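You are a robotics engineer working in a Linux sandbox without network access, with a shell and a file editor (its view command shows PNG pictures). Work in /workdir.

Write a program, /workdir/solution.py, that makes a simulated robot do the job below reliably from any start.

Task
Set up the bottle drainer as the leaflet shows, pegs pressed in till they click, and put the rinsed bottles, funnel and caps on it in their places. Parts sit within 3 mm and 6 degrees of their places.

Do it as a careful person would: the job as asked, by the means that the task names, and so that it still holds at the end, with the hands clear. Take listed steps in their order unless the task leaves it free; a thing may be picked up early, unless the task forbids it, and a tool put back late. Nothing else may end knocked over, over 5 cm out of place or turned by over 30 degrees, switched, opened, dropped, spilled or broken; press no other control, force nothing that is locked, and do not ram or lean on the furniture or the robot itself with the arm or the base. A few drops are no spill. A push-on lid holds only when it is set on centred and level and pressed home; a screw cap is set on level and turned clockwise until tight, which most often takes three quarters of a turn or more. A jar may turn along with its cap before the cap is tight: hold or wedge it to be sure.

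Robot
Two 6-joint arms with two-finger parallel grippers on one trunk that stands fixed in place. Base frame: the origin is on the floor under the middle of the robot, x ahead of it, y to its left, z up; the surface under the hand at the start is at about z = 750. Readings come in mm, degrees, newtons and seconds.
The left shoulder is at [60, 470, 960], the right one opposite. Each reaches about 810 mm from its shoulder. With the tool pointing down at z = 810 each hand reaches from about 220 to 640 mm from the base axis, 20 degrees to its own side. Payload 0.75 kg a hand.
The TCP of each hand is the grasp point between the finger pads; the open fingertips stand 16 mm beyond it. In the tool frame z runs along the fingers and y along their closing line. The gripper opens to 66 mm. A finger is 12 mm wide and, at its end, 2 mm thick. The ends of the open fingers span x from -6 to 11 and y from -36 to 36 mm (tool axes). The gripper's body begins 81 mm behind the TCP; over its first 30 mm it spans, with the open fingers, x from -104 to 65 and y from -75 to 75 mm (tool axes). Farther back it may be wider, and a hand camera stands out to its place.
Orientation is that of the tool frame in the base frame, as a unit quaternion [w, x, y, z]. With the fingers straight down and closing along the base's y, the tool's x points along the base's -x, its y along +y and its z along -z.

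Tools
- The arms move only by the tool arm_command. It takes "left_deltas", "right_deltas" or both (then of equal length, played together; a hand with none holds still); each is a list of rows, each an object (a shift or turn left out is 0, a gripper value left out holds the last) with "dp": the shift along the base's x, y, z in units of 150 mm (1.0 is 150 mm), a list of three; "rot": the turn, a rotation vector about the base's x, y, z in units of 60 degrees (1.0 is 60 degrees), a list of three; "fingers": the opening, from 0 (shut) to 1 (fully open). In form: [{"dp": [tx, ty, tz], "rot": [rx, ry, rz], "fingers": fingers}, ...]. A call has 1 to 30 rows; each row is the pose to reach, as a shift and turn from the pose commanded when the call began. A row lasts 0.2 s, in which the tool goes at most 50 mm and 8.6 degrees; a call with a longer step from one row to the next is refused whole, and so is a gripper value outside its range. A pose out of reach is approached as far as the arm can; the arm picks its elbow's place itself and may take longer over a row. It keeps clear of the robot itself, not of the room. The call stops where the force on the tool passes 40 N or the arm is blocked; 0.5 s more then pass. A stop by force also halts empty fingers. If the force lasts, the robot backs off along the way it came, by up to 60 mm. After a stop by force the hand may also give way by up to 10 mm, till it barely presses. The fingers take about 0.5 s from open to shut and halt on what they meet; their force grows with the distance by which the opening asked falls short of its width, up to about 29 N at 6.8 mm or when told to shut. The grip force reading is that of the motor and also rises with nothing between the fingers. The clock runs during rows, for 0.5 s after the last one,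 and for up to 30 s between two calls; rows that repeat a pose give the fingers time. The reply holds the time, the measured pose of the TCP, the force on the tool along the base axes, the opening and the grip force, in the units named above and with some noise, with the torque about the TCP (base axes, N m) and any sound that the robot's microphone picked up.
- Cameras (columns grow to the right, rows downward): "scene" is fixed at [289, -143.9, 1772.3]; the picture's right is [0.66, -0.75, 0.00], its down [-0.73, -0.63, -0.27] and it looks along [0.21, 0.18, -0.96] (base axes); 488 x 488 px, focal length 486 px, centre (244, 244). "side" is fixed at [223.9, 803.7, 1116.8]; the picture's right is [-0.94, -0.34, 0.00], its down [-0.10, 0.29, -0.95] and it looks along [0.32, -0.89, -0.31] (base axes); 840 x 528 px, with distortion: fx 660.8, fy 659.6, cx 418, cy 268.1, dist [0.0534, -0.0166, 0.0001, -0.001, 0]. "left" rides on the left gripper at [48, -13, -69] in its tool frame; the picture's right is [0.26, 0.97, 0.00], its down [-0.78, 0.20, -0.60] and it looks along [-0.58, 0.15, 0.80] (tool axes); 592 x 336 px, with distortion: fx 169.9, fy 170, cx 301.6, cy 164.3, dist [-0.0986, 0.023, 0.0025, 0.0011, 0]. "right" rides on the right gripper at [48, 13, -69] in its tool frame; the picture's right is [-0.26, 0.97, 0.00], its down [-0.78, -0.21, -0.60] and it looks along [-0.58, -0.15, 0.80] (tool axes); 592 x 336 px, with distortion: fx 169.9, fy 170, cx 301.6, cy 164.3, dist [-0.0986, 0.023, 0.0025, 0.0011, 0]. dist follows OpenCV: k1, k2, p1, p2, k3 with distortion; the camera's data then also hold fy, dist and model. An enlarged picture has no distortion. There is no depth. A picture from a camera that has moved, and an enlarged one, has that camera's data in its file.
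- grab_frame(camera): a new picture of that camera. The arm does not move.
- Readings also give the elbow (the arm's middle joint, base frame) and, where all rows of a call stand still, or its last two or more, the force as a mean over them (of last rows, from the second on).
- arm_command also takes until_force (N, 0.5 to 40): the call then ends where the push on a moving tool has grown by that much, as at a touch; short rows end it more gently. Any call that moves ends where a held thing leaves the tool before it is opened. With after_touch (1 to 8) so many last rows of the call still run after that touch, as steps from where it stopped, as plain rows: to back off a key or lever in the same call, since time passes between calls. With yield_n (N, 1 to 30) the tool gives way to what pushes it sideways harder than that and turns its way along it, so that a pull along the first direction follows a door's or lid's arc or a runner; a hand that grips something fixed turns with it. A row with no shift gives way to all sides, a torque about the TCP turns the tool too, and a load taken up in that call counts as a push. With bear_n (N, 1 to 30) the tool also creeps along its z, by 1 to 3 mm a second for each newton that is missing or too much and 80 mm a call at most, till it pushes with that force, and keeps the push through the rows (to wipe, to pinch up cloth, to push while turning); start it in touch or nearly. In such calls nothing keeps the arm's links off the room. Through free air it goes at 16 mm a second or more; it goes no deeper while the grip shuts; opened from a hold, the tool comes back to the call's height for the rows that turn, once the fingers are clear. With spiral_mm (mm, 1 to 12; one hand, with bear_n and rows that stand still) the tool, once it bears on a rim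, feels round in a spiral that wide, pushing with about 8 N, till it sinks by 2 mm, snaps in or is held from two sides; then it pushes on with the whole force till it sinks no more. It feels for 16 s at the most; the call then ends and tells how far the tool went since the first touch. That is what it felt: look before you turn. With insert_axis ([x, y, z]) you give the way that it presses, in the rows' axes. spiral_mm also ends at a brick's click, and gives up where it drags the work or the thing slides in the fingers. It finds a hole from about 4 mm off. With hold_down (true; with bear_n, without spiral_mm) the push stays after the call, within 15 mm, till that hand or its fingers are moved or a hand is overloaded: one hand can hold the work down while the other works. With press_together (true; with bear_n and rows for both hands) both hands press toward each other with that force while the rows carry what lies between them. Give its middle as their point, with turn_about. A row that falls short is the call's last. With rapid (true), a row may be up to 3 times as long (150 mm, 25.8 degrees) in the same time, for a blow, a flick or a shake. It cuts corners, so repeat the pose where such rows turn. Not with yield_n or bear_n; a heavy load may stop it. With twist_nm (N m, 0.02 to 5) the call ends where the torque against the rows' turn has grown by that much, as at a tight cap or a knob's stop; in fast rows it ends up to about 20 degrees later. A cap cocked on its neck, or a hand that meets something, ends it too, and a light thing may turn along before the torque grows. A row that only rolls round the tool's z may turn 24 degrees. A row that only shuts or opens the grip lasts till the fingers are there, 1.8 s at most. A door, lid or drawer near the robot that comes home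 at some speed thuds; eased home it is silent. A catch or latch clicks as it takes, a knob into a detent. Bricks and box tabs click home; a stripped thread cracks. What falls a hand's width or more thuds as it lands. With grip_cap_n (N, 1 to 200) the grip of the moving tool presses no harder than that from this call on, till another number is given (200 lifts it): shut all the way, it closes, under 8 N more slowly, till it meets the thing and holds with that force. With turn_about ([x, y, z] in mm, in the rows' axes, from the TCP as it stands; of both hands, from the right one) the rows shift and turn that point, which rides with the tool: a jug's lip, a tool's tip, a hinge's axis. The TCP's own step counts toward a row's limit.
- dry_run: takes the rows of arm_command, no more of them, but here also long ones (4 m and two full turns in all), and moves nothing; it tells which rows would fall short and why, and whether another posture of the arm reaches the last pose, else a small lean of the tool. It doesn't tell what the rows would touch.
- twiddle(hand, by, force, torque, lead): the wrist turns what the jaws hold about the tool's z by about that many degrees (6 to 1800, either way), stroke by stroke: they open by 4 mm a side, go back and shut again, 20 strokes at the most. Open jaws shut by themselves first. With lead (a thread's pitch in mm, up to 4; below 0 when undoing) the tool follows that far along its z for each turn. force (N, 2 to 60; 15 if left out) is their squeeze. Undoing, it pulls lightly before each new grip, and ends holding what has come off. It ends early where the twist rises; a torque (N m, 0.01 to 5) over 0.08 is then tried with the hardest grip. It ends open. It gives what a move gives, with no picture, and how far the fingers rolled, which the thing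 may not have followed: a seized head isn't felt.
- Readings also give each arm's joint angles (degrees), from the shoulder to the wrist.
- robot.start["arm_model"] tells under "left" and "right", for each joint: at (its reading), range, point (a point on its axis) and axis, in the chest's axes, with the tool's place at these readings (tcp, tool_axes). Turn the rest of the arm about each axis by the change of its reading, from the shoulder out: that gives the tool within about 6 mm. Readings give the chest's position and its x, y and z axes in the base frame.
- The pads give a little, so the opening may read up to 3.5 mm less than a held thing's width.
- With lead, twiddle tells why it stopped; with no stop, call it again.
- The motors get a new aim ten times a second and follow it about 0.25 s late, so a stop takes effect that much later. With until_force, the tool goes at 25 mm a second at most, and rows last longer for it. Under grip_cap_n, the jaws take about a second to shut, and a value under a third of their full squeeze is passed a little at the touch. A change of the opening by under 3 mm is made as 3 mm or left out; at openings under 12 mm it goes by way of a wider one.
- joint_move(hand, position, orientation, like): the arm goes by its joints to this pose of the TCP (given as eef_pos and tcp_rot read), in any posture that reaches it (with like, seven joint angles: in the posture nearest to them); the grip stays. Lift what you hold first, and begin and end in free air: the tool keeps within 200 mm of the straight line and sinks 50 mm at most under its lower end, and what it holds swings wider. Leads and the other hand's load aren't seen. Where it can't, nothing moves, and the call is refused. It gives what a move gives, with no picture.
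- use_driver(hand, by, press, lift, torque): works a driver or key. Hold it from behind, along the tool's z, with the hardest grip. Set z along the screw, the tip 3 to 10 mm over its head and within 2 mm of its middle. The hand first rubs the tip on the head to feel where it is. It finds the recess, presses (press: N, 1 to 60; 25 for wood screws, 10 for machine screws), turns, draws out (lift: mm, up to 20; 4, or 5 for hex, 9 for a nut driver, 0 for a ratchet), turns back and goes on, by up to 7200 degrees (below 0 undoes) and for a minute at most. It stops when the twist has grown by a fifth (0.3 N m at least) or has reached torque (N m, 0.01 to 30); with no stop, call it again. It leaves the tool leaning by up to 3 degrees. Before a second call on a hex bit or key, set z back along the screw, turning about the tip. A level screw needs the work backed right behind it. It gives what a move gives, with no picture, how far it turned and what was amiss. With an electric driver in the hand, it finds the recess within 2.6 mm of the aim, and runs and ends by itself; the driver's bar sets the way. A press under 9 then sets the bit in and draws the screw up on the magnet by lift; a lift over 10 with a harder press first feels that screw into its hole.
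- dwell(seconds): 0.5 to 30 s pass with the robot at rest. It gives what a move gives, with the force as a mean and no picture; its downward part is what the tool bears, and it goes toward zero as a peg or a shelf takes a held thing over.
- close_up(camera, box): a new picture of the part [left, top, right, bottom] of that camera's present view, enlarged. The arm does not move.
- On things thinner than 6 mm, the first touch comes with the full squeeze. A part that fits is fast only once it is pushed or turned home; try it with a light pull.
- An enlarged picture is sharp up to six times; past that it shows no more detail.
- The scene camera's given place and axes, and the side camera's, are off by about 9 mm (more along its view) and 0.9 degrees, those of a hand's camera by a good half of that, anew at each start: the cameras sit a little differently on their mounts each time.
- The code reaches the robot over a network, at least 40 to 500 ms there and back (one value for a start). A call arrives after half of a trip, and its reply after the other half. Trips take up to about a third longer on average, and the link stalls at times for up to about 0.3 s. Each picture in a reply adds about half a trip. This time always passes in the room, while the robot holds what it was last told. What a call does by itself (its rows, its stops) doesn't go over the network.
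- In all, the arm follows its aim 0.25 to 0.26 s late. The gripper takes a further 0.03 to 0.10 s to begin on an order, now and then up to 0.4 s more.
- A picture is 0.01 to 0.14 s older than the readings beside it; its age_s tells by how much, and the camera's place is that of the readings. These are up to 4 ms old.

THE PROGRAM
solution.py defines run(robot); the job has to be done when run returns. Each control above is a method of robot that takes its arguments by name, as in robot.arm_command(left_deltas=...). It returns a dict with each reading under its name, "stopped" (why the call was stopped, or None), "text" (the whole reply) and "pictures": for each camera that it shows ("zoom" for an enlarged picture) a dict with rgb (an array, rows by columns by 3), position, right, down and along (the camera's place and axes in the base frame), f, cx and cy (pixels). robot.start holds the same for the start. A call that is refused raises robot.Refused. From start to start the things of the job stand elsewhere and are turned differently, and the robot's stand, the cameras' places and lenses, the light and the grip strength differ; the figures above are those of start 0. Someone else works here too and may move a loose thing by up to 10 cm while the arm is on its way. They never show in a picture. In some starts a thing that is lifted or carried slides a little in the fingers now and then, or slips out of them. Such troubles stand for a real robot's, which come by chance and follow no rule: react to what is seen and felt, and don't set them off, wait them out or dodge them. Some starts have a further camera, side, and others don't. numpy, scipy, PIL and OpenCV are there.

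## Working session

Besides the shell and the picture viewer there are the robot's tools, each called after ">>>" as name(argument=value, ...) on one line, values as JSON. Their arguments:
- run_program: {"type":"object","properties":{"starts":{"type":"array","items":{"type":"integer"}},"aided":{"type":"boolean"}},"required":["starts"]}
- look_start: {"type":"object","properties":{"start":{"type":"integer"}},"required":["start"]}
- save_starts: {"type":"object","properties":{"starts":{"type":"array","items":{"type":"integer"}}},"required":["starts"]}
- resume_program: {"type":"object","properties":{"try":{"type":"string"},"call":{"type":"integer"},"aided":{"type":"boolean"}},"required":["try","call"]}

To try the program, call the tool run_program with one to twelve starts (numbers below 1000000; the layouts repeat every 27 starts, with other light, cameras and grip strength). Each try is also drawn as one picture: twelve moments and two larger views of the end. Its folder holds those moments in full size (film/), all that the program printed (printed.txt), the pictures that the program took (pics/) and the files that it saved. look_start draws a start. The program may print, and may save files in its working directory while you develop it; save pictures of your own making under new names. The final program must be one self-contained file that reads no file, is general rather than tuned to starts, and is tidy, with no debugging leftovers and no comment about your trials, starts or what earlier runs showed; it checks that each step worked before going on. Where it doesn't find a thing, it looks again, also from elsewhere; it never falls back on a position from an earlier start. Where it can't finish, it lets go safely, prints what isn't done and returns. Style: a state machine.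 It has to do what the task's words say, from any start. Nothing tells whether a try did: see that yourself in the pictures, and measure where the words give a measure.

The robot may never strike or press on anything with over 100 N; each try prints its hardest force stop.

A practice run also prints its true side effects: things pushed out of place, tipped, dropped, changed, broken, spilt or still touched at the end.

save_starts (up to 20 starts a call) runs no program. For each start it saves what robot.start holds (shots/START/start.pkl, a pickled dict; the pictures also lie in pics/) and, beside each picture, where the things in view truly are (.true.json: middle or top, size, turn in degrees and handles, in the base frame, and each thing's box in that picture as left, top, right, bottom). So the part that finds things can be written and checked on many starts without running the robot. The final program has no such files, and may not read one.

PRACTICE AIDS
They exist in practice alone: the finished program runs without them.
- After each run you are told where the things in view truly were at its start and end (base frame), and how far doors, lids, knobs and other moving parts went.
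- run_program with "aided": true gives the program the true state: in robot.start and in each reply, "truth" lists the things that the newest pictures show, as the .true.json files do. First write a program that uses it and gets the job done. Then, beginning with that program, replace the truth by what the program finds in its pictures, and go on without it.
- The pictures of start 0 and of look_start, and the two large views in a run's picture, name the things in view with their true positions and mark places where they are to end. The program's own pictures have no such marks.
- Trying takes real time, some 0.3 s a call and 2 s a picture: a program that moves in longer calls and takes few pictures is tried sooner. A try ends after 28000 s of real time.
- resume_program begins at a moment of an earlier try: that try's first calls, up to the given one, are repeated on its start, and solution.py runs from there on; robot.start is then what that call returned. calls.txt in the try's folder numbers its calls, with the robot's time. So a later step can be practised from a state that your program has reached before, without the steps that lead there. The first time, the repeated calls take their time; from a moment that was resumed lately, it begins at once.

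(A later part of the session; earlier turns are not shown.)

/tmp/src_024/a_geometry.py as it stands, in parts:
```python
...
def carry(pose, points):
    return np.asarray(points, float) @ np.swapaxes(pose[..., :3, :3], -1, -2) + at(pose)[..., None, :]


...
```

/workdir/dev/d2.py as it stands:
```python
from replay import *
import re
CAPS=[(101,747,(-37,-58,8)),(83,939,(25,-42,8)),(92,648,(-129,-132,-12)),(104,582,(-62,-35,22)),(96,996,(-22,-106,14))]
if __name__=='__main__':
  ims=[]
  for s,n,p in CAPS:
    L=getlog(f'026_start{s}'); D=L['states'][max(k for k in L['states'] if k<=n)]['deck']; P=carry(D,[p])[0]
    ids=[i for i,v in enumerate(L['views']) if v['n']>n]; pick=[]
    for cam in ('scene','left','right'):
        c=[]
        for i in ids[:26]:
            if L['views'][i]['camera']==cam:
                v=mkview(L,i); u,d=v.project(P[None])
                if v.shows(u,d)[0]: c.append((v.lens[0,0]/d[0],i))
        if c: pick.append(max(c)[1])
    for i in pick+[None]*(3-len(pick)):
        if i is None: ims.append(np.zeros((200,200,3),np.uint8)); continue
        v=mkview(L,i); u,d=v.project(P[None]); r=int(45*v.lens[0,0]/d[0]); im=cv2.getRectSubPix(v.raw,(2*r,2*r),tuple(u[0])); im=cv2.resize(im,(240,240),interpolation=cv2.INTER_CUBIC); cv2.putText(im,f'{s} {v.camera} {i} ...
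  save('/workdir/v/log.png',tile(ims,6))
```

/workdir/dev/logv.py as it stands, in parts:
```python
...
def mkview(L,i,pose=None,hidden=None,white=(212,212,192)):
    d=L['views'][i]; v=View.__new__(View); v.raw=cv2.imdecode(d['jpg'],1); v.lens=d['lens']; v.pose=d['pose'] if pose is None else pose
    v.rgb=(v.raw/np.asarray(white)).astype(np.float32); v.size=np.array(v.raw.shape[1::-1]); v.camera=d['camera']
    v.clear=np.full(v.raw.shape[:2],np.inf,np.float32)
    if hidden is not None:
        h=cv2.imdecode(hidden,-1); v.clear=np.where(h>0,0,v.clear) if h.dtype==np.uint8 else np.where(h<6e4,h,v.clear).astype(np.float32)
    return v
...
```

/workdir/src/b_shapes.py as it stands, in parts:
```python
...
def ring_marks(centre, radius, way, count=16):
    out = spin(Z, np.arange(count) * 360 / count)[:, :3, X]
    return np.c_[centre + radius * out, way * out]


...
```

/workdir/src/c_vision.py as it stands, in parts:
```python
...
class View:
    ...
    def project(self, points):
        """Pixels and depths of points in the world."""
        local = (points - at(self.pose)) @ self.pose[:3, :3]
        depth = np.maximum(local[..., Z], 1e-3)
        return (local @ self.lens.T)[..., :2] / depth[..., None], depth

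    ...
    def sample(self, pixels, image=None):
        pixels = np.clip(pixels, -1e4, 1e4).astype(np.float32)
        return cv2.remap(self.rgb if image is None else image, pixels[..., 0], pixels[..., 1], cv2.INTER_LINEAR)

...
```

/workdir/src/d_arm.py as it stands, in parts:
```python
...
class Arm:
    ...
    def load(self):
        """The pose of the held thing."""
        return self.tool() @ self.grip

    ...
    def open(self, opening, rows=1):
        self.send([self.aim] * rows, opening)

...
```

```bash
cd /workdir; cat src/c_vision.py; cd dev; export OMP_NUM_THREADS=1 OPENBLAS_NUM_THREADS=1; python build.py hooks.py all.py; python d2.py
```

```text
# ---------------------------------------------------------------- seeing

def camera_pose(picture):
    pose = shift(picture['position'])
    pose[:3, :3] = Rotation.from_matrix(np.transpose([picture[k] for k in ('right', 'down', 'along')])).as_matrix()
    return pose


def lens(picture):
    return np.array([[picture['f'], 0, picture['cx'] - .5],
                     [0, picture.get('fy', picture['f']), picture['cy'] - .5], [0, 0, 1]])


class View:
    """A white-balanced picture without distortion, and where it was taken from.

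    clear is the depth up to which nothing is in the way of each pixel. doubt tells how far the view may show a
    thing from where other views have it, in mm and degrees.
    """
    doubt = 0.0, 0.0

    def __init__(self, picture, pose, white):
        self.lens, self.pose, rgb = lens(picture), pose, picture['rgb']
        if 'dist' in picture:
            rgb = cv2.undistort(rgb, self.lens, np.array(picture['dist'], float))
        self.raw = rgb
        self.rgb = (rgb / np.asarray(white)).astype(np.float32)
        self.size = np.array(rgb.shape[1::-1])
        self.clear = np.full(rgb.shape[:2], np.inf, np.float32)

    def project(self, points):
        """Pixels and depths of points in the world."""
        local = (points - at(self.pose)) @ self.pose[:3, :3]
        depth = np.maximum(local[..., Z], 1e-3)
        return (local @ self.lens.T)[..., :2] / depth[..., None], depth

    def back(self, pixels, height):
        """Where the rays through some pixels meet a level plane."""
        rays = np.c_[pixels, np.ones(len(pixels))] @ (self.pose[:3, :3] @ inv(self.lens)).T
        return at(self.pose) + rays * ((height - self.pose[2, 3]) / rays[:, Z])[:, None]

    def sample(self, pixels, image=None):
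        pixels = np.clip(pixels, -1e4, 1e4).astype(np.float32)
        return cv2.remap(self.rgb if image is None else image, pixels[..., 0], pixels[..., 1], cv2.INTER_LINEAR)

    def paint(self, mask, corners):
        pixels, depth = self.project(corners)
        if (depth > 12).sum() > 2:
            hull = cv2.convexHull(np.round(pixels[depth > 12] * 16).astype(np.int32))
            cv2.fillConvexPoly(mask, hull, 1, shift=4)

    def silhouette(self, shape, pose):
        mask = np.zeros(self.clear.shape, np.uint8)
        for piece in shape.pieces:
            self.paint(mask, carry(pose, piece.corners))
        return mask

    def masked(self, cover, margin):
        view = copy.copy(self)
        view.clear = np.where(cv2.dilate(cover, np.ones((margin, margin))), 0, self.clear)
        return view

    def hide_balls(self, balls):
        pixels, depth = self.project(balls[:, :3])
        for k in np.argsort(balls[:, 3] - depth):
            (column, row), far, radius = pixels[k], depth[k], balls[k, 3]
            if far > 2 * radius + 12 and max(abs(column), abs(row)) < 1e4:
                size = int(self.lens[0, 0] * radius / far) + 1
                cv2.circle(self.clear, (int(column), int(row)), size, far - radius - 3, -1)

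    def shows(self, pixels, depth):
        inside = (pixels > 4).all(-1) & (pixels < self.size - 5).all(-1) & (depth > 20)
        column, row = np.clip(pixels, 0, self.size - 1).astype(int).T
        return inside & (depth < self.clear[row, column])


def around(shape, pose, margin):
    """Points that enclose a thing."""
    box = grid(*np.transpose([shape.corners.min(0), shape.corners.max(0)]))
    return (carry(pose, box)[:, None] + margin * np.r_[np.eye(3), -np.eye(3)]).reshape(-1, 3)


def outline(view, shape, pose, with_marks, floor=0.0):
    """Points on a thing's visible contour above a floor (in its own frame), and their normals in the picture."""
    points, ahead, hulls = [], [], []
    for piece in shape.pieces:
        pixels, depth = view.project(carry(pose, piece.corners))
        pixels, corners = pixels[depth > 12].astype(np.float32), piece.corners[depth > 12]
        if len(corners) < 3:
            continue
        order = cv2.convexHull(pixels, clockwise=False, returnPoints=False)[:, 0]
        loop = corners[np.r_[order, order[0]]]
        length = np.r_[0, np.cumsum(norm(np.diff(loop, axis=0)))]
        along = np.arange(.5, length[-1] - .5, max(1.5, length[-1] / 160))
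        points.append(np.transpose([np.interp(along, length, c) for c in loop.T]))
        ahead.append(np.transpose([np.interp(along + .5, length, c) - np.interp(along - .5, length, c)
                                   for c in loop.T]))
    if not points:
        return np.zeros((0, 3)), np.zeros((0, 2))
    points, ahead = np.concatenate(points), np.concatenate(ahead)
    contour = len(points)
    if with_marks and shape.marks is not None:
        eye = at(inv(pose) @ view.pose) - shape.marks[:, :3]
        facing = (eye * shape.marks[:, 3:]).sum(1) > .1 * norm(eye)
        marks = shape.marks[(eye[:, Z] > 0) & (facing | (shape is DRAINER))]
        points, ahead = np.r_[points, marks[:, :3]], np.r_[ahead, np.cross(marks[:, 3:], [0, 0, 1])]
    pixels, depth = view.project(carry(pose, points))
    tangent = view.project(carry(pose, points + .3 * ahead))[0] - pixels
    normals = tangent[:, ::-1] * [1, -1] / np.maximum(norm(tangent), 1e-9)[:, None]
    covered = view.sample((pixels + 2 * normals)[None], view.silhouette(shape, pose))[0] > 0
    covered[contour:] = False
    keep = view.shows(pixels, depth) & ~covered & (carry(pose, points)[:, Z] > floor)
    return points[keep], normals[keep]


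def find_edges(view, pixels, normals, reach, colour, lenience):
    """Looks along each normal for the edge of a colour: its offset in pixels, how sure it is, and the colour inside.

    lenience is what an edge of another colour counts, as at a label, a highlight or a shadow.
    """
    steps = np.arange(-24, 25)
    step = np.maximum(reach / 19, .3)
    lines = pixels[:, None] + (step[:, None] * steps)[..., None] * normals[:, None]
    along = (normals[:, ::-1] * [1, -1] * (.7 + 2 * step[:, None]))[:, None]
    rgb = sum(view.sample(lines + way * along) for way in (-1, 0, 1)) / 3
    alike = cv2.blur(likeness(rgb, colour), (5, 1))
    smooth = cv2.GaussianBlur(rgb, (5, 1), 1.1)
    middle = np.arange(5, 44)
    inner, outer = smooth[:, middle - 2], smooth[:, middle + 2]
    contrast = norm(inner - outer)
    peak = np.zeros(contrast.shape, bool)
    peak[:, 1:-1] = (contrast[:, 1:-1] >= contrast[:, :-2]) & (contrast[:, 1:-1] > contrast[:, 2:])
    if colour == 'white':
        peak &= inner.min(-1) > outer.min(-1) - .12
    offsets = step[:, None] * steps[middle]
    inside, outside = alike[:, middle - 4], alike[:, middle + 4]
    score = peak * contrast / (contrast + .1) * (inside + lenience[:, None] * (1 - inside)) * (1 - .55 * outside)
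    best = np.clip((score * np.exp(-.7 * (offsets / np.maximum(reach, 1.5)[:, None]) ** 2)).argmax(1), 1, 37)
    rows = np.arange(len(best))
    before, top, after = (contrast[rows, best + k] for k in (-1, 0, 1))
    fine = np.clip((before - after) / (2 * (before - 2 * top + after) - 1e-9), -.5, .5)
    return offsets[rows, best] + fine * step, score[rows, best], alike[:, 6]


Edges = namedtuple('Edges', 'view share points normals found sure scale inside')


class Fit:
    """Moves a thing's model till its contour lies on the edges in some views.

    spread tells how far the guess may be off along and about the axes of the frame `about`. Each view may have the
    thing a little elsewhere, most of all along its line of sight. pose is what they agree on and last what the last
    view makes of it. support is the share of the visible contour that was found, in which long straight stretches
    count less; it is nil where the contour does not hold the thing's colour.
    """

    def __init__(self, views, shape, colour, guess, spread, about=None, reach=6.0, squeeze=np.eye(4), floor=0.0):
        middle = carry(guess, [shape.middle])[0]
        about = shift(middle) if about is None else about
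        self.shape, self.colour, self.floor = shape, colour, floor
        self.place = lambda step: about @ twist(step) @ inv(about) @ guess @ squeeze
        shares = np.zeros((len(views), 6, len(views) + 1, 7))
        for k, view in enumerate(views):
            shares[k, :, 0, :6] = np.diag(spread)
            shares[k, :, k + 1, :6] = np.diag(np.repeat(view.doubt, 3))
            shares[k, :3, k + 1, 6] = shape.size_doubt * (middle - at(view.pose)) @ about[:3, :3]
        shares = shares.reshape(len(views), 6, -1)
        self.step, reaches = np.zeros(shares.shape[-1]), [reach]
        while reaches[-1] > 1.3:
            reaches.append(reaches[-1] * .6)
        for reach in [reach] + reaches + reaches[-1:]:
            edges = list(filter(None, (self.edges(view, share, reach) for view, share in zip(views, shares))))
            for _ in range(4):
                hits = self.improve(edges)
        self.seen, self.support = len(hits), 0.0
        if edges:
            weights = np.concatenate([(np.abs(edge.normals @ edge.normals.T) > .9).sum(1) ** -.5 for edge in edges])
            filled = np.concatenate([edge.inside for edge in edges]).mean()
            self.support = np.average(hits, weights=weights) * ramp(filled, .15, .35)
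        self.doubts = shares[0] @ inv(self.information) @ shares[0].T
        poses = self.place([spread * self.step[:6], shares[-1, :, :-1] @ self.step[:-1]]) @ inv(squeeze)
        self.pose, self.last = poses @ spin(Z, -yaw(inv(guess) @ poses[0]) * shape.round)

    def edges(self, view, share, reach):
        pose, near = self.place(share @ self.step), reach < 3
        points, normals = outline(view, self.shape, pose, near, self.floor)
        keep = near | ~self.shape.labelled(points)
        points, normals = points[keep], normals[keep]
        if not len(points):
            return None
        pixels, depth = view.project(carry(pose, points))
        reach = reach * view.lens[0, 0] / depth
        lenience = np.where(self.shape.labelled(points), 1, .3 * near)
        offsets, sure, inside = find_edges(view, pixels, normals, reach, self.colour, lenience)
        found = pixels + offsets[:, None] * normals
        return Edges(view, share, points, normals, found, sure, np.maximum(reach / 3, .5), inside)

    def improve(self, edges):
        """One step toward the edges; tells which points of the contour lie on one."""
        hits, self.information, pull = [], np.eye(len(self.step)), self.step.copy()
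        for view, share, points, normals, found, sure, scale, _ in edges:
            poses = self.place(share @ self.step + np.r_[np.zeros((1, 6)), .01 * np.eye(6)])
            misses = ((view.project(carry(poses, points))[0] - found) * normals).sum(-1)
            slope = share.T @ (misses[1:] - misses[0]) / .01
            weight = ramp(sure, .1, .5) / (1 + (misses[0] / scale) ** 2) / (scale + .5) ** 2
            self.information += (slope * weight) @ slope.T
            pull += (slope * weight) @ misses[0]
            hits += list((sure > .15) & (np.abs(misses[0]) < 1.5 * scale + .3))
        self.step = self.step - np.linalg.solve(self.information, pull)
        return hits


def best_of(fits, merit, enough):
    """The best of some fits, which are made only till one is beyond doubt."""
    best = next(fits)
    while merit(best) < enough and (fit := next(fits, None)):
        best = max(best, fit, key=merit)
    return best


def spot(view, shape, colour, attitudes, middle, half, count=1):
    """Template search on a level plane: the best resting poses of a thing within a rectangle."""
    pitch = max(1.0, shape.top / 60, np.ptp(shape.corners[:, Y]) / 90)
    margin = norm(shape.corners - shape.middle).max() * 1.2 + 10
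    found, alike = [], likeness(view.rgb, colour) * np.isinf(view.clear)
    for attitude in attitudes:
        centre = carry(attitude, [shape.middle])[0]
        pose = shift(middle[X] - centre[X], middle[Y] - centre[Y], 0) @ attitude

        def plan(reach):
            xs, ys = (pitch * np.arange(-int(r / pitch), int(r / pitch) + 1) for r in reach)
            points = grid(middle[X] + xs, middle[Y] + ys, [centre[Z]])
            return view.project(points)[0].reshape(len(xs), len(ys), 2)
        inside = view.sample(plan([margin, margin]), view.silhouette(shape, pose).astype(np.float32))
        band = cv2.dilate(inside, np.ones((9, 9))) - inside
        template = inside / max(inside.sum(), 1) - .7 * band / max(band.sum(), 1)
        scores = cv2.matchTemplate(view.sample(plan(np.add(half, margin)), alike), template, cv2.TM_CCORR)
        for _ in range(count):
            cell = np.array(np.unravel_index(scores.argmax(), scores.shape))
            offset = (cell - (np.array(scores.shape) - 1) / 2) * pitch
            found.append((float(scores.max()), shift(*offset, 0) @ pose))
            cv2.circle(scores, (int(cell[1]), int(cell[0])), int(22 / pitch), -1, -1)
    return sorted(found, key=lambda hit: -hit[0])


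def skin(shape, count):
    """Points a little outside a thing, with the directions away from it."""
    points = np.random.default_rng(0).uniform(shape.corners.min(0) - 7, shape.corners.max(0) + 7, (20000, 1, 3))
    depths = np.min([solid.distance(points + 4 * np.r_[np.zeros((1, 3)), np.eye(3), -np.eye(3)])
                     for solid in shape.solids], 0)
    keep = np.flatnonzero(np.abs(depths[:, 0] - 3.5) < 1)[:count]
    normals = depths[keep, 1:4] - depths[keep, 4:]
    return points[keep, 0], normals / norm(normals)[:, None]


def hunt(views, shape, colour, space):
    """Search in any attitude: poses among some points in which all views have a thing's contour round its colour."""
    chance, (outer, normals) = np.random.default_rng(0), skin(shape, 120)
    images = [(likeness(view.rgb, colour) - .4) * np.isinf(view.clear) for view in views]
    outer, inner = outer - shape.middle, outer - 7 * normals - shape.middle

    def alike(points):
        return np.array([view.sample(view.project(points)[0], image) for view, image in zip(views, images)])

    def merit(poses):
        sights = np.array([at(poses) - at(view.pose) for view in views])
        sights = np.einsum('vni,nij->vnj', sights / norm(sights)[..., None], poses[:, :3, :3])
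        rim = ramp(np.abs(sights @ normals.T), .5, .2)
        return (alike(carry(poses, inner)) * (rim + .2) - alike(carry(poses, outer)) * rim).sum((0, 2))
    space = space[:len(space) // 64 * 64]
    filled = alike(space.reshape(-1, 64, 3)).sum(0).ravel()
    poses = np.repeat(shift(space[np.argsort(.2 * chance.random(len(space)) - filled)[:1500]]), 16, 0)
    poses[:, :3, :3] = Rotation.random(len(poses), 0).as_matrix()
    poses = poses @ shift(-inner[chance.integers(len(inner), size=len(poses))])
    poses = poses[np.argsort(-merit(poses))[:60]]
    for scale in np.geomspace(8, .7, 12):
        steps = twist(chance.normal(size=(60, 6)) * scale * [1, 1, 1, 3, 3, 3] * np.linspace(0, 1, 60)[:, None] ** .5)
        tried = poses[:, None] @ steps
        poses = tried[np.arange(len(poses)), merit(tried.reshape(-1, 4, 4)).reshape(len(poses), -1).argmax(1)]
    poses = poses[np.argsort(-merit(poses))] @ shift(-shape.middle)
    ends = carry(poses, np.outer([0, shape.top], [0, 0, 1])).reshape(-1, 6)
    return poses[~np.tril(cdist(ends, ends) < 15, -1).any(1)]


def whiteness(view, deck):
    """A camera's colour of white, from the deck."""
    points = carry(deck, grid(np.arange(-90, 90, 3), np.arange(-120, 120, 3), [0]))
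    pixels, depth = view.project(points)
    rgb = view.sample(pixels[view.shows(pixels, depth)][None], view.raw)[0].astype(float)
    bright = np.percentile(rgb[:, 1], 70)
    plain = rgb[(rgb.max(1) < 250) & (rgb.min(1) > .65 * rgb.max(1)) & (rgb[:, 1] > .55 * bright)]
    return bright * (np.median(plain / plain[:, 1:2], 0) if len(plain) > 30 else np.array([1, 1, .9]))


2181 lines
```

View /workdir/v/log.png

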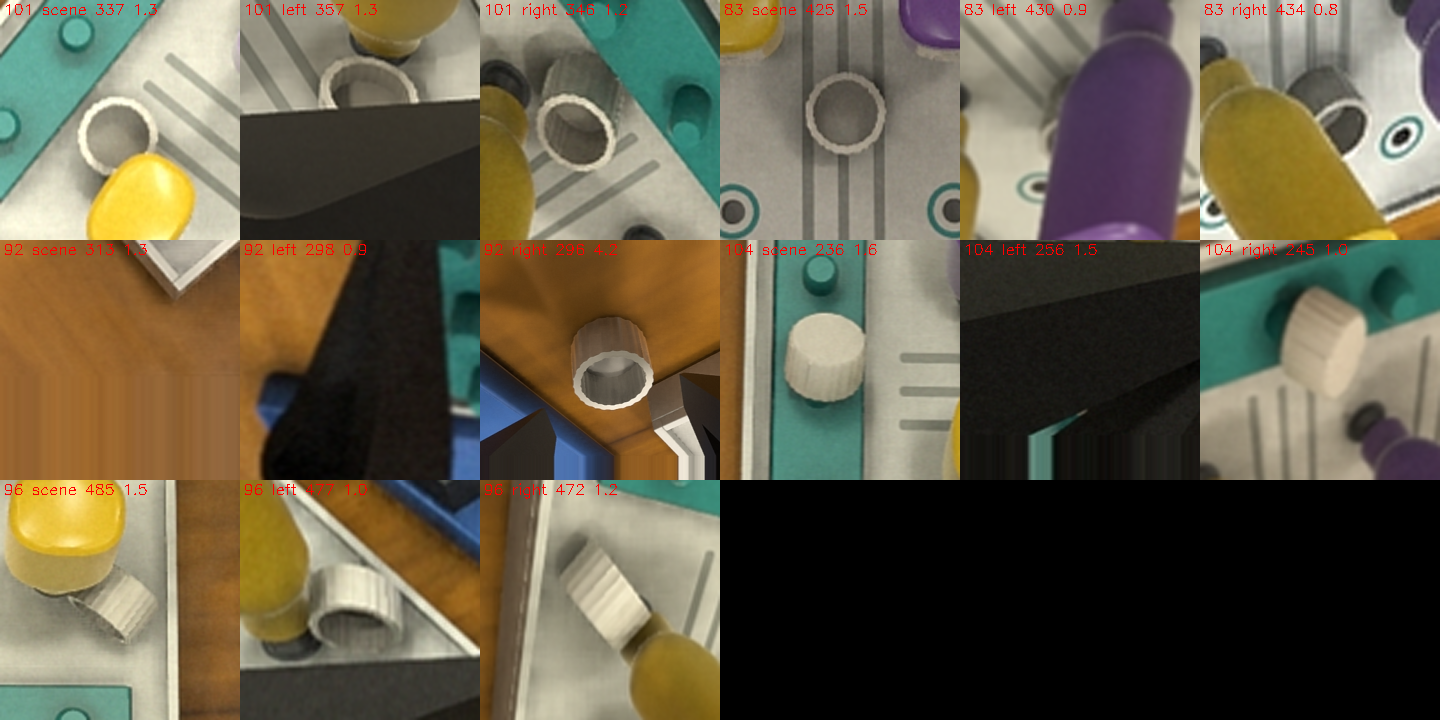

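```bash
cd /workdir/dev; export OMP_NUM_THREADS=1 OPENBLAS_NUM_THREADS=1; cat hooks.py; cat replay.py; cat d3.py; cat ../src/a_geometry.py | sed -n 1,104p
```

```text
# ---- development hooks
import pickle,time,traceback,os
np.set_printoptions(precision=2,suppress=True,linewidth=200)
class G: fits=[]; views=[]; calls=[]; job=None; t=0; n=0; truth={}; resume=None; lines=[]; summary=[]; most=12; loud=False
G.drop=0; G.plan=None; G.state=None
def inject(name,kw):
    j=G.job
    if not G.drop or name!='arm_command' or not j or not j.arm or not j.arm.held or G.state not in('align','hand_over','relay'): return False
    if G.plan is None:
        rng=np.random.default_rng(int(abs(j.left.robot.start['left_eef_pos'][0])*10)+G.seed)
        G.plan={t.name:int(rng.integers(0,24)) for t in j.room.things if rng.random()<G.drop*G.kinds.get(t.shape.kind,1)}
    rows=kw.get(j.arm.name+'_deltas'); t=j.arm.held.name
    if rows is None or t not in G.plan or 'fingers' in rows[0]: return False
    if G.plan[t]>=len(rows): G.plan[t]-=len(rows); return False
    k=G.plan.pop(t); del rows[k+2:]
    for r in rows[k:]: r['fingers']=min(1,(j.arm.held.shape.width+14)/66)
    G.summary.append(f'{G.n} DROP {t}'); return True
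class Spy:
    def __init__(s,r): s.r=r; s.start=r.start; s.Refused=r.Refused
    def __getattr__(s,name):
        def call(**kw):
            G.n+=1; cut=inject(name,kw); r=getattr(s.r,name)(**kw); G.t=r.get('time',G.t)
            if cut: r=dict(r,stopped='INJECTED drop')
            if r.get('truth'): G.truth=r['truth']
            if name in('arm_command','joint_move'):
                extra=[l for l in r['text'].split('\n') if not l.startswith(('left','right','time','chest'))]
                if any(extra): say('  reply:',' | '.join(extra))
            else: G.pic=r.get('pictures')
            return r
        return call
def say(*a):
    G.lines.append('[%d %.0f] '%(G.n,G.t)+' '.join(map(str,a)))
    if G.loud or os.environ.get('LOUD'): print(G.lines[-1],flush=True)
_look=Eyes.look
def look(s,camera,*a,**k):
    v=_look(s,camera,*a,**k); v.id=len(G.views)
    G.views.append(dict(n=G.n,camera=camera,jpg=cv2.imencode('.png',v.raw)[1],lens=v.lens,q={h:x.q.copy() for h,x in s.arms.items()},opening={h:x.opening for h,x in s.arms.items()},truth=G.truth,pose=v.pose.copy()))
    return v
Eyes.look=look
_fit=Fit.__init__
def fit(s,views,shape,colour,guess,spread,about=None,reach=6.,squeeze=np.eye(4),floor=0.):
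    _fit(s,views,shape,colour,guess,spread,about,reach,squeeze,floor)
    name=[k for k,v in globals().items() if v is shape][0]
    G.fits.append(dict(n=G.n,views=[(v.id,v.pose.copy(),cv2.imencode('.png',np.minimum(v.clear,65535).clip(0).astype(np.uint16))[1],G.job.eyes.white[v.camera].copy()) for v in views],shape=name,colour=colour,guess=guess,spread=spread,about=about,reach=reach,floor=floor,doubts=[v.doubt for v in views],squeeze=squeeze,far=s.last,pose=s.pose,support=s.support,seen=s.seen))
    say('    fit#%d'%(len(G.fits)-1),name,colour,[v.camera for v in views],'sup %.2f/%d'%(s.support,s.seen),change(guess@shift(shape.middle),s.pose@shift(shape.middle)).round(1))
Fit.__init__=fit
_send=Arm.send
def send(s,path,opening=None,**k):
    a0=s.aim.copy(); _send(s,path,opening,**k)
    G.calls.append(dict(n=G.n,t=G.t,h=s.name,path=np.array(path),a0=a0,aim=s.aim.copy(),q=s.q.copy(),way=s.way.copy(),trim=s.trim.copy(),opening=s.opening,held=s.held and s.held.name,F=s.reply[s.name+'_ft_force'],M=s.reply[s.name+'_wrist_torque'],who=traceback.extract_stack()[-2].name))
Arm.send=send
_settle=Arm.settle
def settle(s,tool,*a,**k):
    n=G.n; _settle(s,tool,*a,**k); say('    settle',s.name,G.n-n,'err',change(tool,s.tool()),'q',s.q.round(0))
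Arm.settle=settle
def state_of(j):
    return dict(arms={a.name:{k:getattr(a,k) for k in('errors','mount','aim','way','trim','grip')}|{'held':a.held and a.held.name,'engaged':a.engaged is not None} for a in j.arms},
      deck=j.room.deck,centre=j.room.centre,solids={k:[(s.pose,s.half,s.radius) for s in getattr(j.room,k)] for k in('backdrop','trays')},
      things={t.name:(t.pose,t.seat,t.slot,t.done,t.tries,t.clicked) for t in j.room.things},flags={t.name:(t.relayed,t.fallen) for t in j.room.things},scene=j.eyes.scene,white=dict(j.eyes.white),thing=j.thing and j.thing.name,arm=j.arm and j.arm.name,
      extra={k:v for k,v in vars(j).items() if isinstance(v,(np.ndarray,float,int))})
def restore(j,st):
    for a in j.arms:
        d=dict(st['arms'][a.name]); h=d.pop('held'); vars(a).update(d); a.errors=np.r_[a.errors,np.zeros(17-len(a.errors))]; a.held=h and thing(h); a.engaged=thing(st['thing']).shape if a.engaged else None
    j.room.deck=st['deck']; j.room.centre=st['centre']; j.eyes.scene=st['scene']; j.eyes.white=st['white']; vars(j).update(st['extra'])
    for k,v in st['solids'].items(): setattr(j.room,k,[Solid(*s) for s in v])
    for t in j.room.things: t.pose,t.seat,t.slot,t.done,t.tries,t.clicked=st["things"][t.name]
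    for t in j.room.things: t.relayed,t.fallen=st.get('flags',{}).get(t.name,(False,False))
    j.thing=st['thing'] and thing(st['thing']); j.arm=st['arm'] and getattr(j,st['arm'])
STATES={}
def mark(name):
    STATES[G.n]=pickle.loads(pickle.dumps(dict(state_of(G.job),state=name)))
def dump(): pickle.dump(dict(views=G.views,fits=G.fits,calls=G.calls,states=STATES),open('log.pkl','wb'))
def thing(name): return [t for t in G.job.room.things if t.name==name][0]
def desc(g):
    z=g[:3,Z]; p=at(g@shift(1.5,0,6)); return 'h%.0f tilt%.0f head%.0f roll%d'%(p[Z],np.degrees(np.arccos(-z[Z])),np.degrees(np.arctan2(z[Y],z[X])),0 if g[Z,X]<=0 else 180)
def machine(j,stop=None):
    state=getattr(j,G.resume[1]['state']) if G.resume else j.start
    while state:
        name=G.state=state.__name__; mark(name)
        if stop and stop(j,name): break
        if name!='choose': say('==',name,j.thing and j.thing.name,j.arm and j.arm.held and j.arm.name+' '+desc(inv(j.arm.grip)) or '','cpu %.0f'%time.process_time())
        try: state=state()
        except (Trouble,j.left.robot.Refused) as trouble:
            say('TROUBLE',name,j.thing and j.thing.name,trouble); G.summary.append(f'{G.n} {name} {j.thing and j.thing.name}: {trouble}')
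            state=j.recover if j.troubles<G.most else None
        if name=='check' and j.thing.seat is not None:
            say('  seat',untwist(inv(j.thing.place)@j.thing.seat),'miss',np.array(j.thing.miss()))
            if not j.thing.done or state==j.straighten: G.summary.append(f'{G.n} redo {j.thing.name} {np.array(j.thing.miss())}')
        if name=='survey': say('  found',' '.join(t.name+str(carry(t.pose,[t.shape.middle])[0].round().astype(int)) if t.pose is not None else t.name+'?' for t in j.room.things if t.seat is None and t.slot is None))
        if name=='calibrate': say('  errors',j.right.errors,j.left.errors,'deck',at(j.room.deck),yaw(j.room.deck))
def dev(body):
    def run(robot):
        spy=Spy(robot)
        if G.resume:
            G.n=G.resume[0]; spy.start=dict(spy.dwell(seconds=.5)); spy.start['pictures']={c:spy.grab_frame(camera=c)['pictures'][c] for c in('scene','left','right')}
        G.job=Job(spy)
        if G.resume: restore(G.job,G.resume[1])
        try: body(G.job)
        except Exception: traceback.print_exc(file=__import__('sys').stdout); G.summary.append(traceback.format_exc()[-400:])
        finally:
            dump(); open('trace.txt','w').write('\n'.join(G.lines)+'\n')
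            print('SUMMARY done %d/18;'%sum(t.done for t in G.job.room.things),' | '.join(G.summary)[:1500])
    return run
_measure=Job.measure
def measure(j,*x):
    r=_measure(j,*x); a=j.arm; say('  measure slide %.1f'%r,'offset',j.offset().round(1),'top',j.offset([0,0,j.thing.shape.top])[:2].round(1),'turn',change(j.tool_for(np.eye(4)),a.tool())[3:].round(1)); return r
Job.measure=measure
_steer=Arm.steer
def steer(s,tool,*a,**k): _steer(s,tool,*a,**k); say('    steer',s.name,'err',change(tool,s.tool()))
Arm.steer=steer
_push=Arm.push
def push(s,aims,point,forces): _push(s,aims,point,forces); say('    push',forces[-1],'offset',G.job.offset(),'F',s.reply[s.name+'_ft_force'])
Arm.push=push
_close=Arm.close
def close(s,*a,**k):
    r=_close(s,*a,**k); say('    gripped',s.name,s.opening,'N',s.reply[s.name+'_finger_force']); return r
Arm.close=close
_creep=Arm.creep
def creep(s,tool,point,*a,**k):
    n=G.n; e=lambda:change(tool@shift(point),s.tool()@shift(point)); e0=e(); _creep(s,tool,point,*a,**k); say('    creep',G.n-n,e0[:3].round(1),'->',e().round(1))
Arm.creep=creep
_fetching=Room.fetching
def fetching(s,*a):
    m,p=_fetching(s,*a); say('    plan cost %.1f'%m.cost,m.arm.name,desc(m.grip),'passing' if p else ''); return m,p
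Room.fetching=fetching
_seated=Eyes.fit_seated
def seated(s,views,t):
    f=_seated(s,views,t); say('    seated',t.name,'sup %.2f/%d'%(f.support,f.seen),untwist(inv(s.room.deck@t.place)@f.pose).round(1)); return f
Eyes.fit_seated=seated
"""Replays logged looks with the present source."""
from fin import *
import types
class Stub: pass
def world(L,n,start):
    """A job as it stood at the last state change before call n."""
    r=Stub(); r.start=load(start%27); j=Job(r); st=L['states'][max(k for k in L['states'] if k<n)]
    by={t.name:t for t in j.room.things}
    for a in j.arms:
        d=dict(st['arms'][a.name]); h=d.pop('held'); vars(a).update(d); a.held=h and by[h]; a.errors=np.r_[a.errors,0,0][:17]
    j.room.deck=st['deck']; j.room.centre=st['centre']; j.eyes.scene=st['scene']; j.eyes.white=st['white']
    for k,v in st['solids'].items(): setattr(j.room,k,[Solid(*s) for s in v])
    for t in j.room.things: t.pose,t.seat,t.slot,t.done,t.tries,t.clicked=st["things"][t.name]
    j.thing=st['thing'] and by[st['thing']]; j.state=st['state']; j.used=[]
    def look(camera,points,whole=False):
        i=[i for i in j.ids if L['views'][i]['camera']==camera][0]; v=mkview(L,i,white=j.eyes.white[camera]); v.id=i
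        v.hide_balls(np.concatenate([arm.balls(load=False)+[0,0,0,1.5 if arm.name==camera else 4] for arm in j.arms]))
        j.used.append(v); return v
    j.eyes.look=look
    return j
def pose_arms(j,L,i):
    for a in j.arms: a.q=L['views'][i]['q'][a.name]; a.opening=L['views'][i]['opening'][a.name]
def true_offset(L,ids,thing,near):
    """True offset of the thing's middle from its place, tilt and turn"""
    tr=[t for i in ids for t in L['views'][i]['truth'] or []]; d=[t for t in tr if t['name']=='bottle drainer']
    name={'peg':'long peg','rail':'cap rail','cap':'rinsed cap','funnel':'small funnel'}.get(thing.shape.kind,'rinsed '+thing.name)
    c=[t for t in tr if t['name']==name and norm(t['centre']-near)<25]
    if not d or not c or 'short' in thing.name: return None
    t=min(c,key=lambda t:norm(t['centre']-near)); D=shift(*d[0]['centre'][:2],DECK)@spin(Z,d[0]['yaw']+90)
    return np.r_[at(inv(D@thing.place@shift(thing.shape.middle))@shift(t['centre'])),min(t['tilt'],180-t['tilt']),(t['yaw']-d[0]['yaw']+90)%180-90]
def compares(run,start):
    """Yields (job, arm, logged fit, index) for each three-camera comparison"""
    L=getlog(f'/workdir/runs/{run}_start{start}')
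    for k,f in enumerate(L['fits']):
        if len(f['views'])>1 and f['shape']!='DRAINER' and L['views'][f['views'][0][0]+1]['camera']=='scene':
            i=f['views'][0][0]; j=world(L,L['views'][i]['n'],start); j.ids=[i,i+1,i+2]; pose_arms(j,L,i); arm=getattr(j,L['views'][i]['camera'])
            if j.state=='adjust': j.thing.seat=None; arm.held=j.thing
            if arm.held: arm.grip=inv(arm.tool())@f['guess']
            j.L=L; j.true=true_offset(L,j.ids,j.thing,carry(f['pose'],[j.thing.shape.middle])[0])
            yield j,arm,f,k
def est(deck,thing,pose):
    e=inv(deck@thing.place)@pose
    return np.r_[carry(e,[thing.shape.middle])[0]-thing.shape.middle,np.degrees(np.arccos(min(1,e[2,2]))),(yaw(e)+90)%180-90]
STARTS=[0,1,2,3,4,6,8,10,13,15,18,19]
from d1 import *
import multiprocessing as mp
def one(c):
    s,n=c; j=fallen(s,n); t=j.thing; R=j.room; out=f'{s} {t.name} admits {R.admits(t.shape,t.pose)} '
    if "cap" in t.name or s==100: return out
    b=[at(x.pose)[X] for x in R.backdrop]; out+=str([at(x.pose)[X]-y for x,y in zip(R.backdrop,b)]); t0=time.time()
    try:
        for _ in range(3):
            m,p=R.fetching(j.arms,t); g=m.grip; out+=' | %.1f %s h%.0f tilt%.0f'%(m.cost,m.arm.name,at(g@shift(1.5,0,12))[Z],np.degrees(np.arccos(-g[Z,Z])))
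            if not p: break
            j.arm=m.arm; m.arm.held,m.arm.grip=t,inv(g); t.pose=None
            if j.passing()==j.relay:
                tool,t.pose=R.relay(m.arm); m.arm.held=None; t.relayed=True; out+=' relay'
            else:
                first=Move(0,m.arm,g); sec=second_grips(t.shape,first,R.final_grips(m.arm.partner,t)); pose,grip=R.meeting(t,first,sec[:8]); out+=' meet %s'%(at(pose)-at(R.deck)).round(); break
    except Trouble as e: out+=' '+str(e)
    return out+' %.0fs'%(time.time()-t0)
if __name__=='__main__':
    with mp.Pool(2) as p: print('\n'.join(p.map(one,CASES,1)))
"""Sets up the bottle drainer and loads it with the bottles, the funnel and the caps.

Lengths are in mm and angles in degrees. Poses are 4x4 matrices, or stacks of them.
"""
import copy
from collections import namedtuple

import cv2
import numpy as np
from scipy.optimize import least_squares
from scipy.spatial.distance import cdist
from scipy.spatial.transform import Rotation

X, Y, Z = 0, 1, 2


class Trouble(Exception):
    """A step did not work."""


# ---------------------------------------------------------------- geometry

def shift(*offset):
    offset = np.asarray(offset[0] if len(offset) == 1 else offset, float)
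    pose = np.zeros(offset.shape[:-1] + (4, 4)) + np.eye(4)
    pose[..., :3, 3] = offset
    return pose


def spin(axis, degrees):
    angle, i, j = np.radians(degrees), (axis + 1) % 3, (axis + 2) % 3
    pose = np.zeros(np.shape(angle) + (4, 4)) + np.eye(4)
    pose[..., i, i] = pose[..., j, j] = np.cos(angle)
    pose[..., j, i], pose[..., i, j] = np.sin(angle), -np.sin(angle)
    return pose


def twist(vector):
    """The pose for a shift and a rotation vector."""
    vector = np.array(vector, float)
    pose = shift(vector[..., :3])
    turns = Rotation.from_rotvec(vector[..., 3:].reshape(-1, 3), degrees=True)
    pose[..., :3, :3] = turns.as_matrix().reshape(pose.shape[:-2] + (3, 3))
    return pose


def untwist(pose):
    turns = Rotation.from_matrix(pose[..., :3, :3].reshape(-1, 3, 3)).as_rotvec(degrees=True)
    return np.concatenate([at(pose), turns.reshape(at(pose).shape)], -1)


def inv(pose):
    return np.linalg.inv(pose)


def at(pose):
    return pose[..., :3, 3]


def carry(pose, points):
    return np.asarray(points, float) @ np.swapaxes(pose[..., :3, :3], -1, -2) + at(pose)[..., None, :]


def norm(vectors):
    return np.linalg.norm(vectors, axis=-1)


def change(first, second):
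    """Shift and turn from one pose to another, along the world's axes."""
    step = untwist(second @ inv(first))
    step[..., :3] = at(second) - at(first)
    return step


def moved(pose, step):
    step = np.asarray(step, float)
    return shift(at(pose)) @ twist(step) @ shift(-at(pose)) @ pose


def between(first, second, count):
    return moved(first, np.linspace(0, 1, count + 1)[1:, None] * change(first, second))


def yaw(pose):
    return np.degrees(np.arctan2(pose[1, 0], pose[0, 0]))


def level(pose, height):
    return shift(pose[0, 3], pose[1, 3], height) @ spin(Z, yaw(pose))


def aimed(heading, tilt, roll=0.0):
    """A tool attitude: fingers tilted from straight down toward a heading."""
    return spin(Z, heading) @ spin(Y, 180.0 - np.asarray(tilt)) @ spin(Z, roll)


def ramp(value, low, high):
    return np.clip((value - low) / (high - low), 0, 1)


def grid(*axes):
    return np.stack(np.meshgrid(*axes, indexing='ij'), -1).reshape(-1, len(axes)).astype(float)
```

```bash
cd /workdir/dev; export OMP_NUM_THREADS=1 OPENBLAS_NUM_THREADS=1
cat > e1.py <<'E'
from replay import *
import multiprocessing as mp
def ratio(v,pose,z=18):
    rim,inside=(v.sample(v.project(carry(pose,ring_marks([0,0,z],r,1,40)[:,:3]))[0][None])[0].sum(1) for r in (13,9))
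    return np.percentile(inside/rim,[25,50,75])
def one(d):
    L=pickle.load(open(d+'/log.pkl','rb')); out=[]; last={}
    for k,f in enumerate(L['fits']):
        if f['shape']=='CAP' and len(f['views'])==1 and L['views'][f['views'][0][0]]['camera']!='scene':
            st=L['states'][max(m for m in L['states'] if m<f['n'])]['state']
            i=f['views'][0][0]
            if st=='fetch' and (i not in last or f['support']>last[i][1]['support']): last[i]=(k,f)
    for i,(k,f) in last.items():
        v=mkview(L,i); v.pose=f['views'][0][1]
        if f['support']>.65: out.append((d[14:],i,round(f['support'],2),ratio(v,f['pose']).round(2)))
    return out
if __name__=='__main__':
    with mp.Pool(2) as p: R=sum(p.map(one,sorted(glob.glob('/workdir/runs/024*')+glob.glob('/workdir/runs/026*'))),[])
    R.sort(key=lambda r:r[3][1]); print(len(R)); [print(r) for r in R[:10]+R[-3:]]
E
python e1.py
```

```text
115
('026_start92', 364, np.float64(0.8), array([0.38, 0.39, 0.82]))
('026_start92', 296, np.float64(0.9), array([0.37, 0.41, 0.59]))
('026_start92', 343, np.float64(0.87), array([0.39, 0.42, 0.59]))
('026_start92', 446, np.float64(0.86), array([0.41, 0.43, 0.48]))
('026_start83', 389, np.float64(0.87), array([0.37, 0.44, 0.85]))
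('026_start92', 385, np.float64(0.83), array([0.38, 0.44, 0.87]))
('026_start83', 368, np.float64(0.78), array([0.44, 0.46, 0.57]))
('026_start83', 421, np.float64(0.92), array([0.43, 0.47, 0.5 ]))
('026_start92', 414, np.float64(0.9), array([0.3 , 0.47, 0.59]))
('026_start92', 494, np.float64(0.9), array([0.42, 0.47, 0.53]))
('024_start81', 283, np.float64(1.0), array([1.02, 1.06, 1.09]))
('026_start104', 704, np.float64(0.83), array([1.05, 1.14, 1.2 ]))
('026_start92', 435, np.float64(0.77), array([1.  , 1.31, 1.64]))
```

```bash
cd /workdir/dev; export OMP_NUM_THREADS=1 OPENBLAS_NUM_THREADS=1
sed -i 's/\[print(r) for r in R\[:10\]+R\[-3:\]\]/[print(r[0],r[1],r[2],r[3]) for r in R[10:30]]/' e1.py; python e1.py
```

```text
115
026_start92 523 0.69 [0.44 0.47 0.61]
026_start92 550 0.86 [0.37 0.48 0.84]
026_start92 470 0.83 [0.42 0.54 0.99]
026_start83 413 0.69 [0.46 0.56 0.91]
024_start84 213 0.98 [0.85 0.9  0.97]
024_start84 252 0.96 [0.9  0.92 0.94]
026_start100 562 0.91 [0.9  0.92 1.  ]
024_start88 221 1.0 [0.92 0.95 1.02]
026_start83 347 1.0 [0.93 0.95 0.99]
026_start88 226 1.0 [0.92 0.95 1.01]
024_start104 268 1.0 [0.94 0.97 0.98]
024_start71 259 0.84 [0.96 0.97 1.01]
024_start82 193 0.92 [0.96 0.97 0.99]
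024_start82 219 0.79 [0.92 0.97 1.  ]
024_start84 239 0.82 [0.93 0.97 1.  ]
026_start100 550 0.99 [0.95 0.97 0.98]
026_start103 549 1.0 [0.94 0.97 1.  ]
026_start71 269 0.78 [0.94 0.97 1.  ]
024_start101 257 0.82 [0.95 0.98 1.01]
024_start63 254 0.97 [0.95 0.98 1.  ]
```

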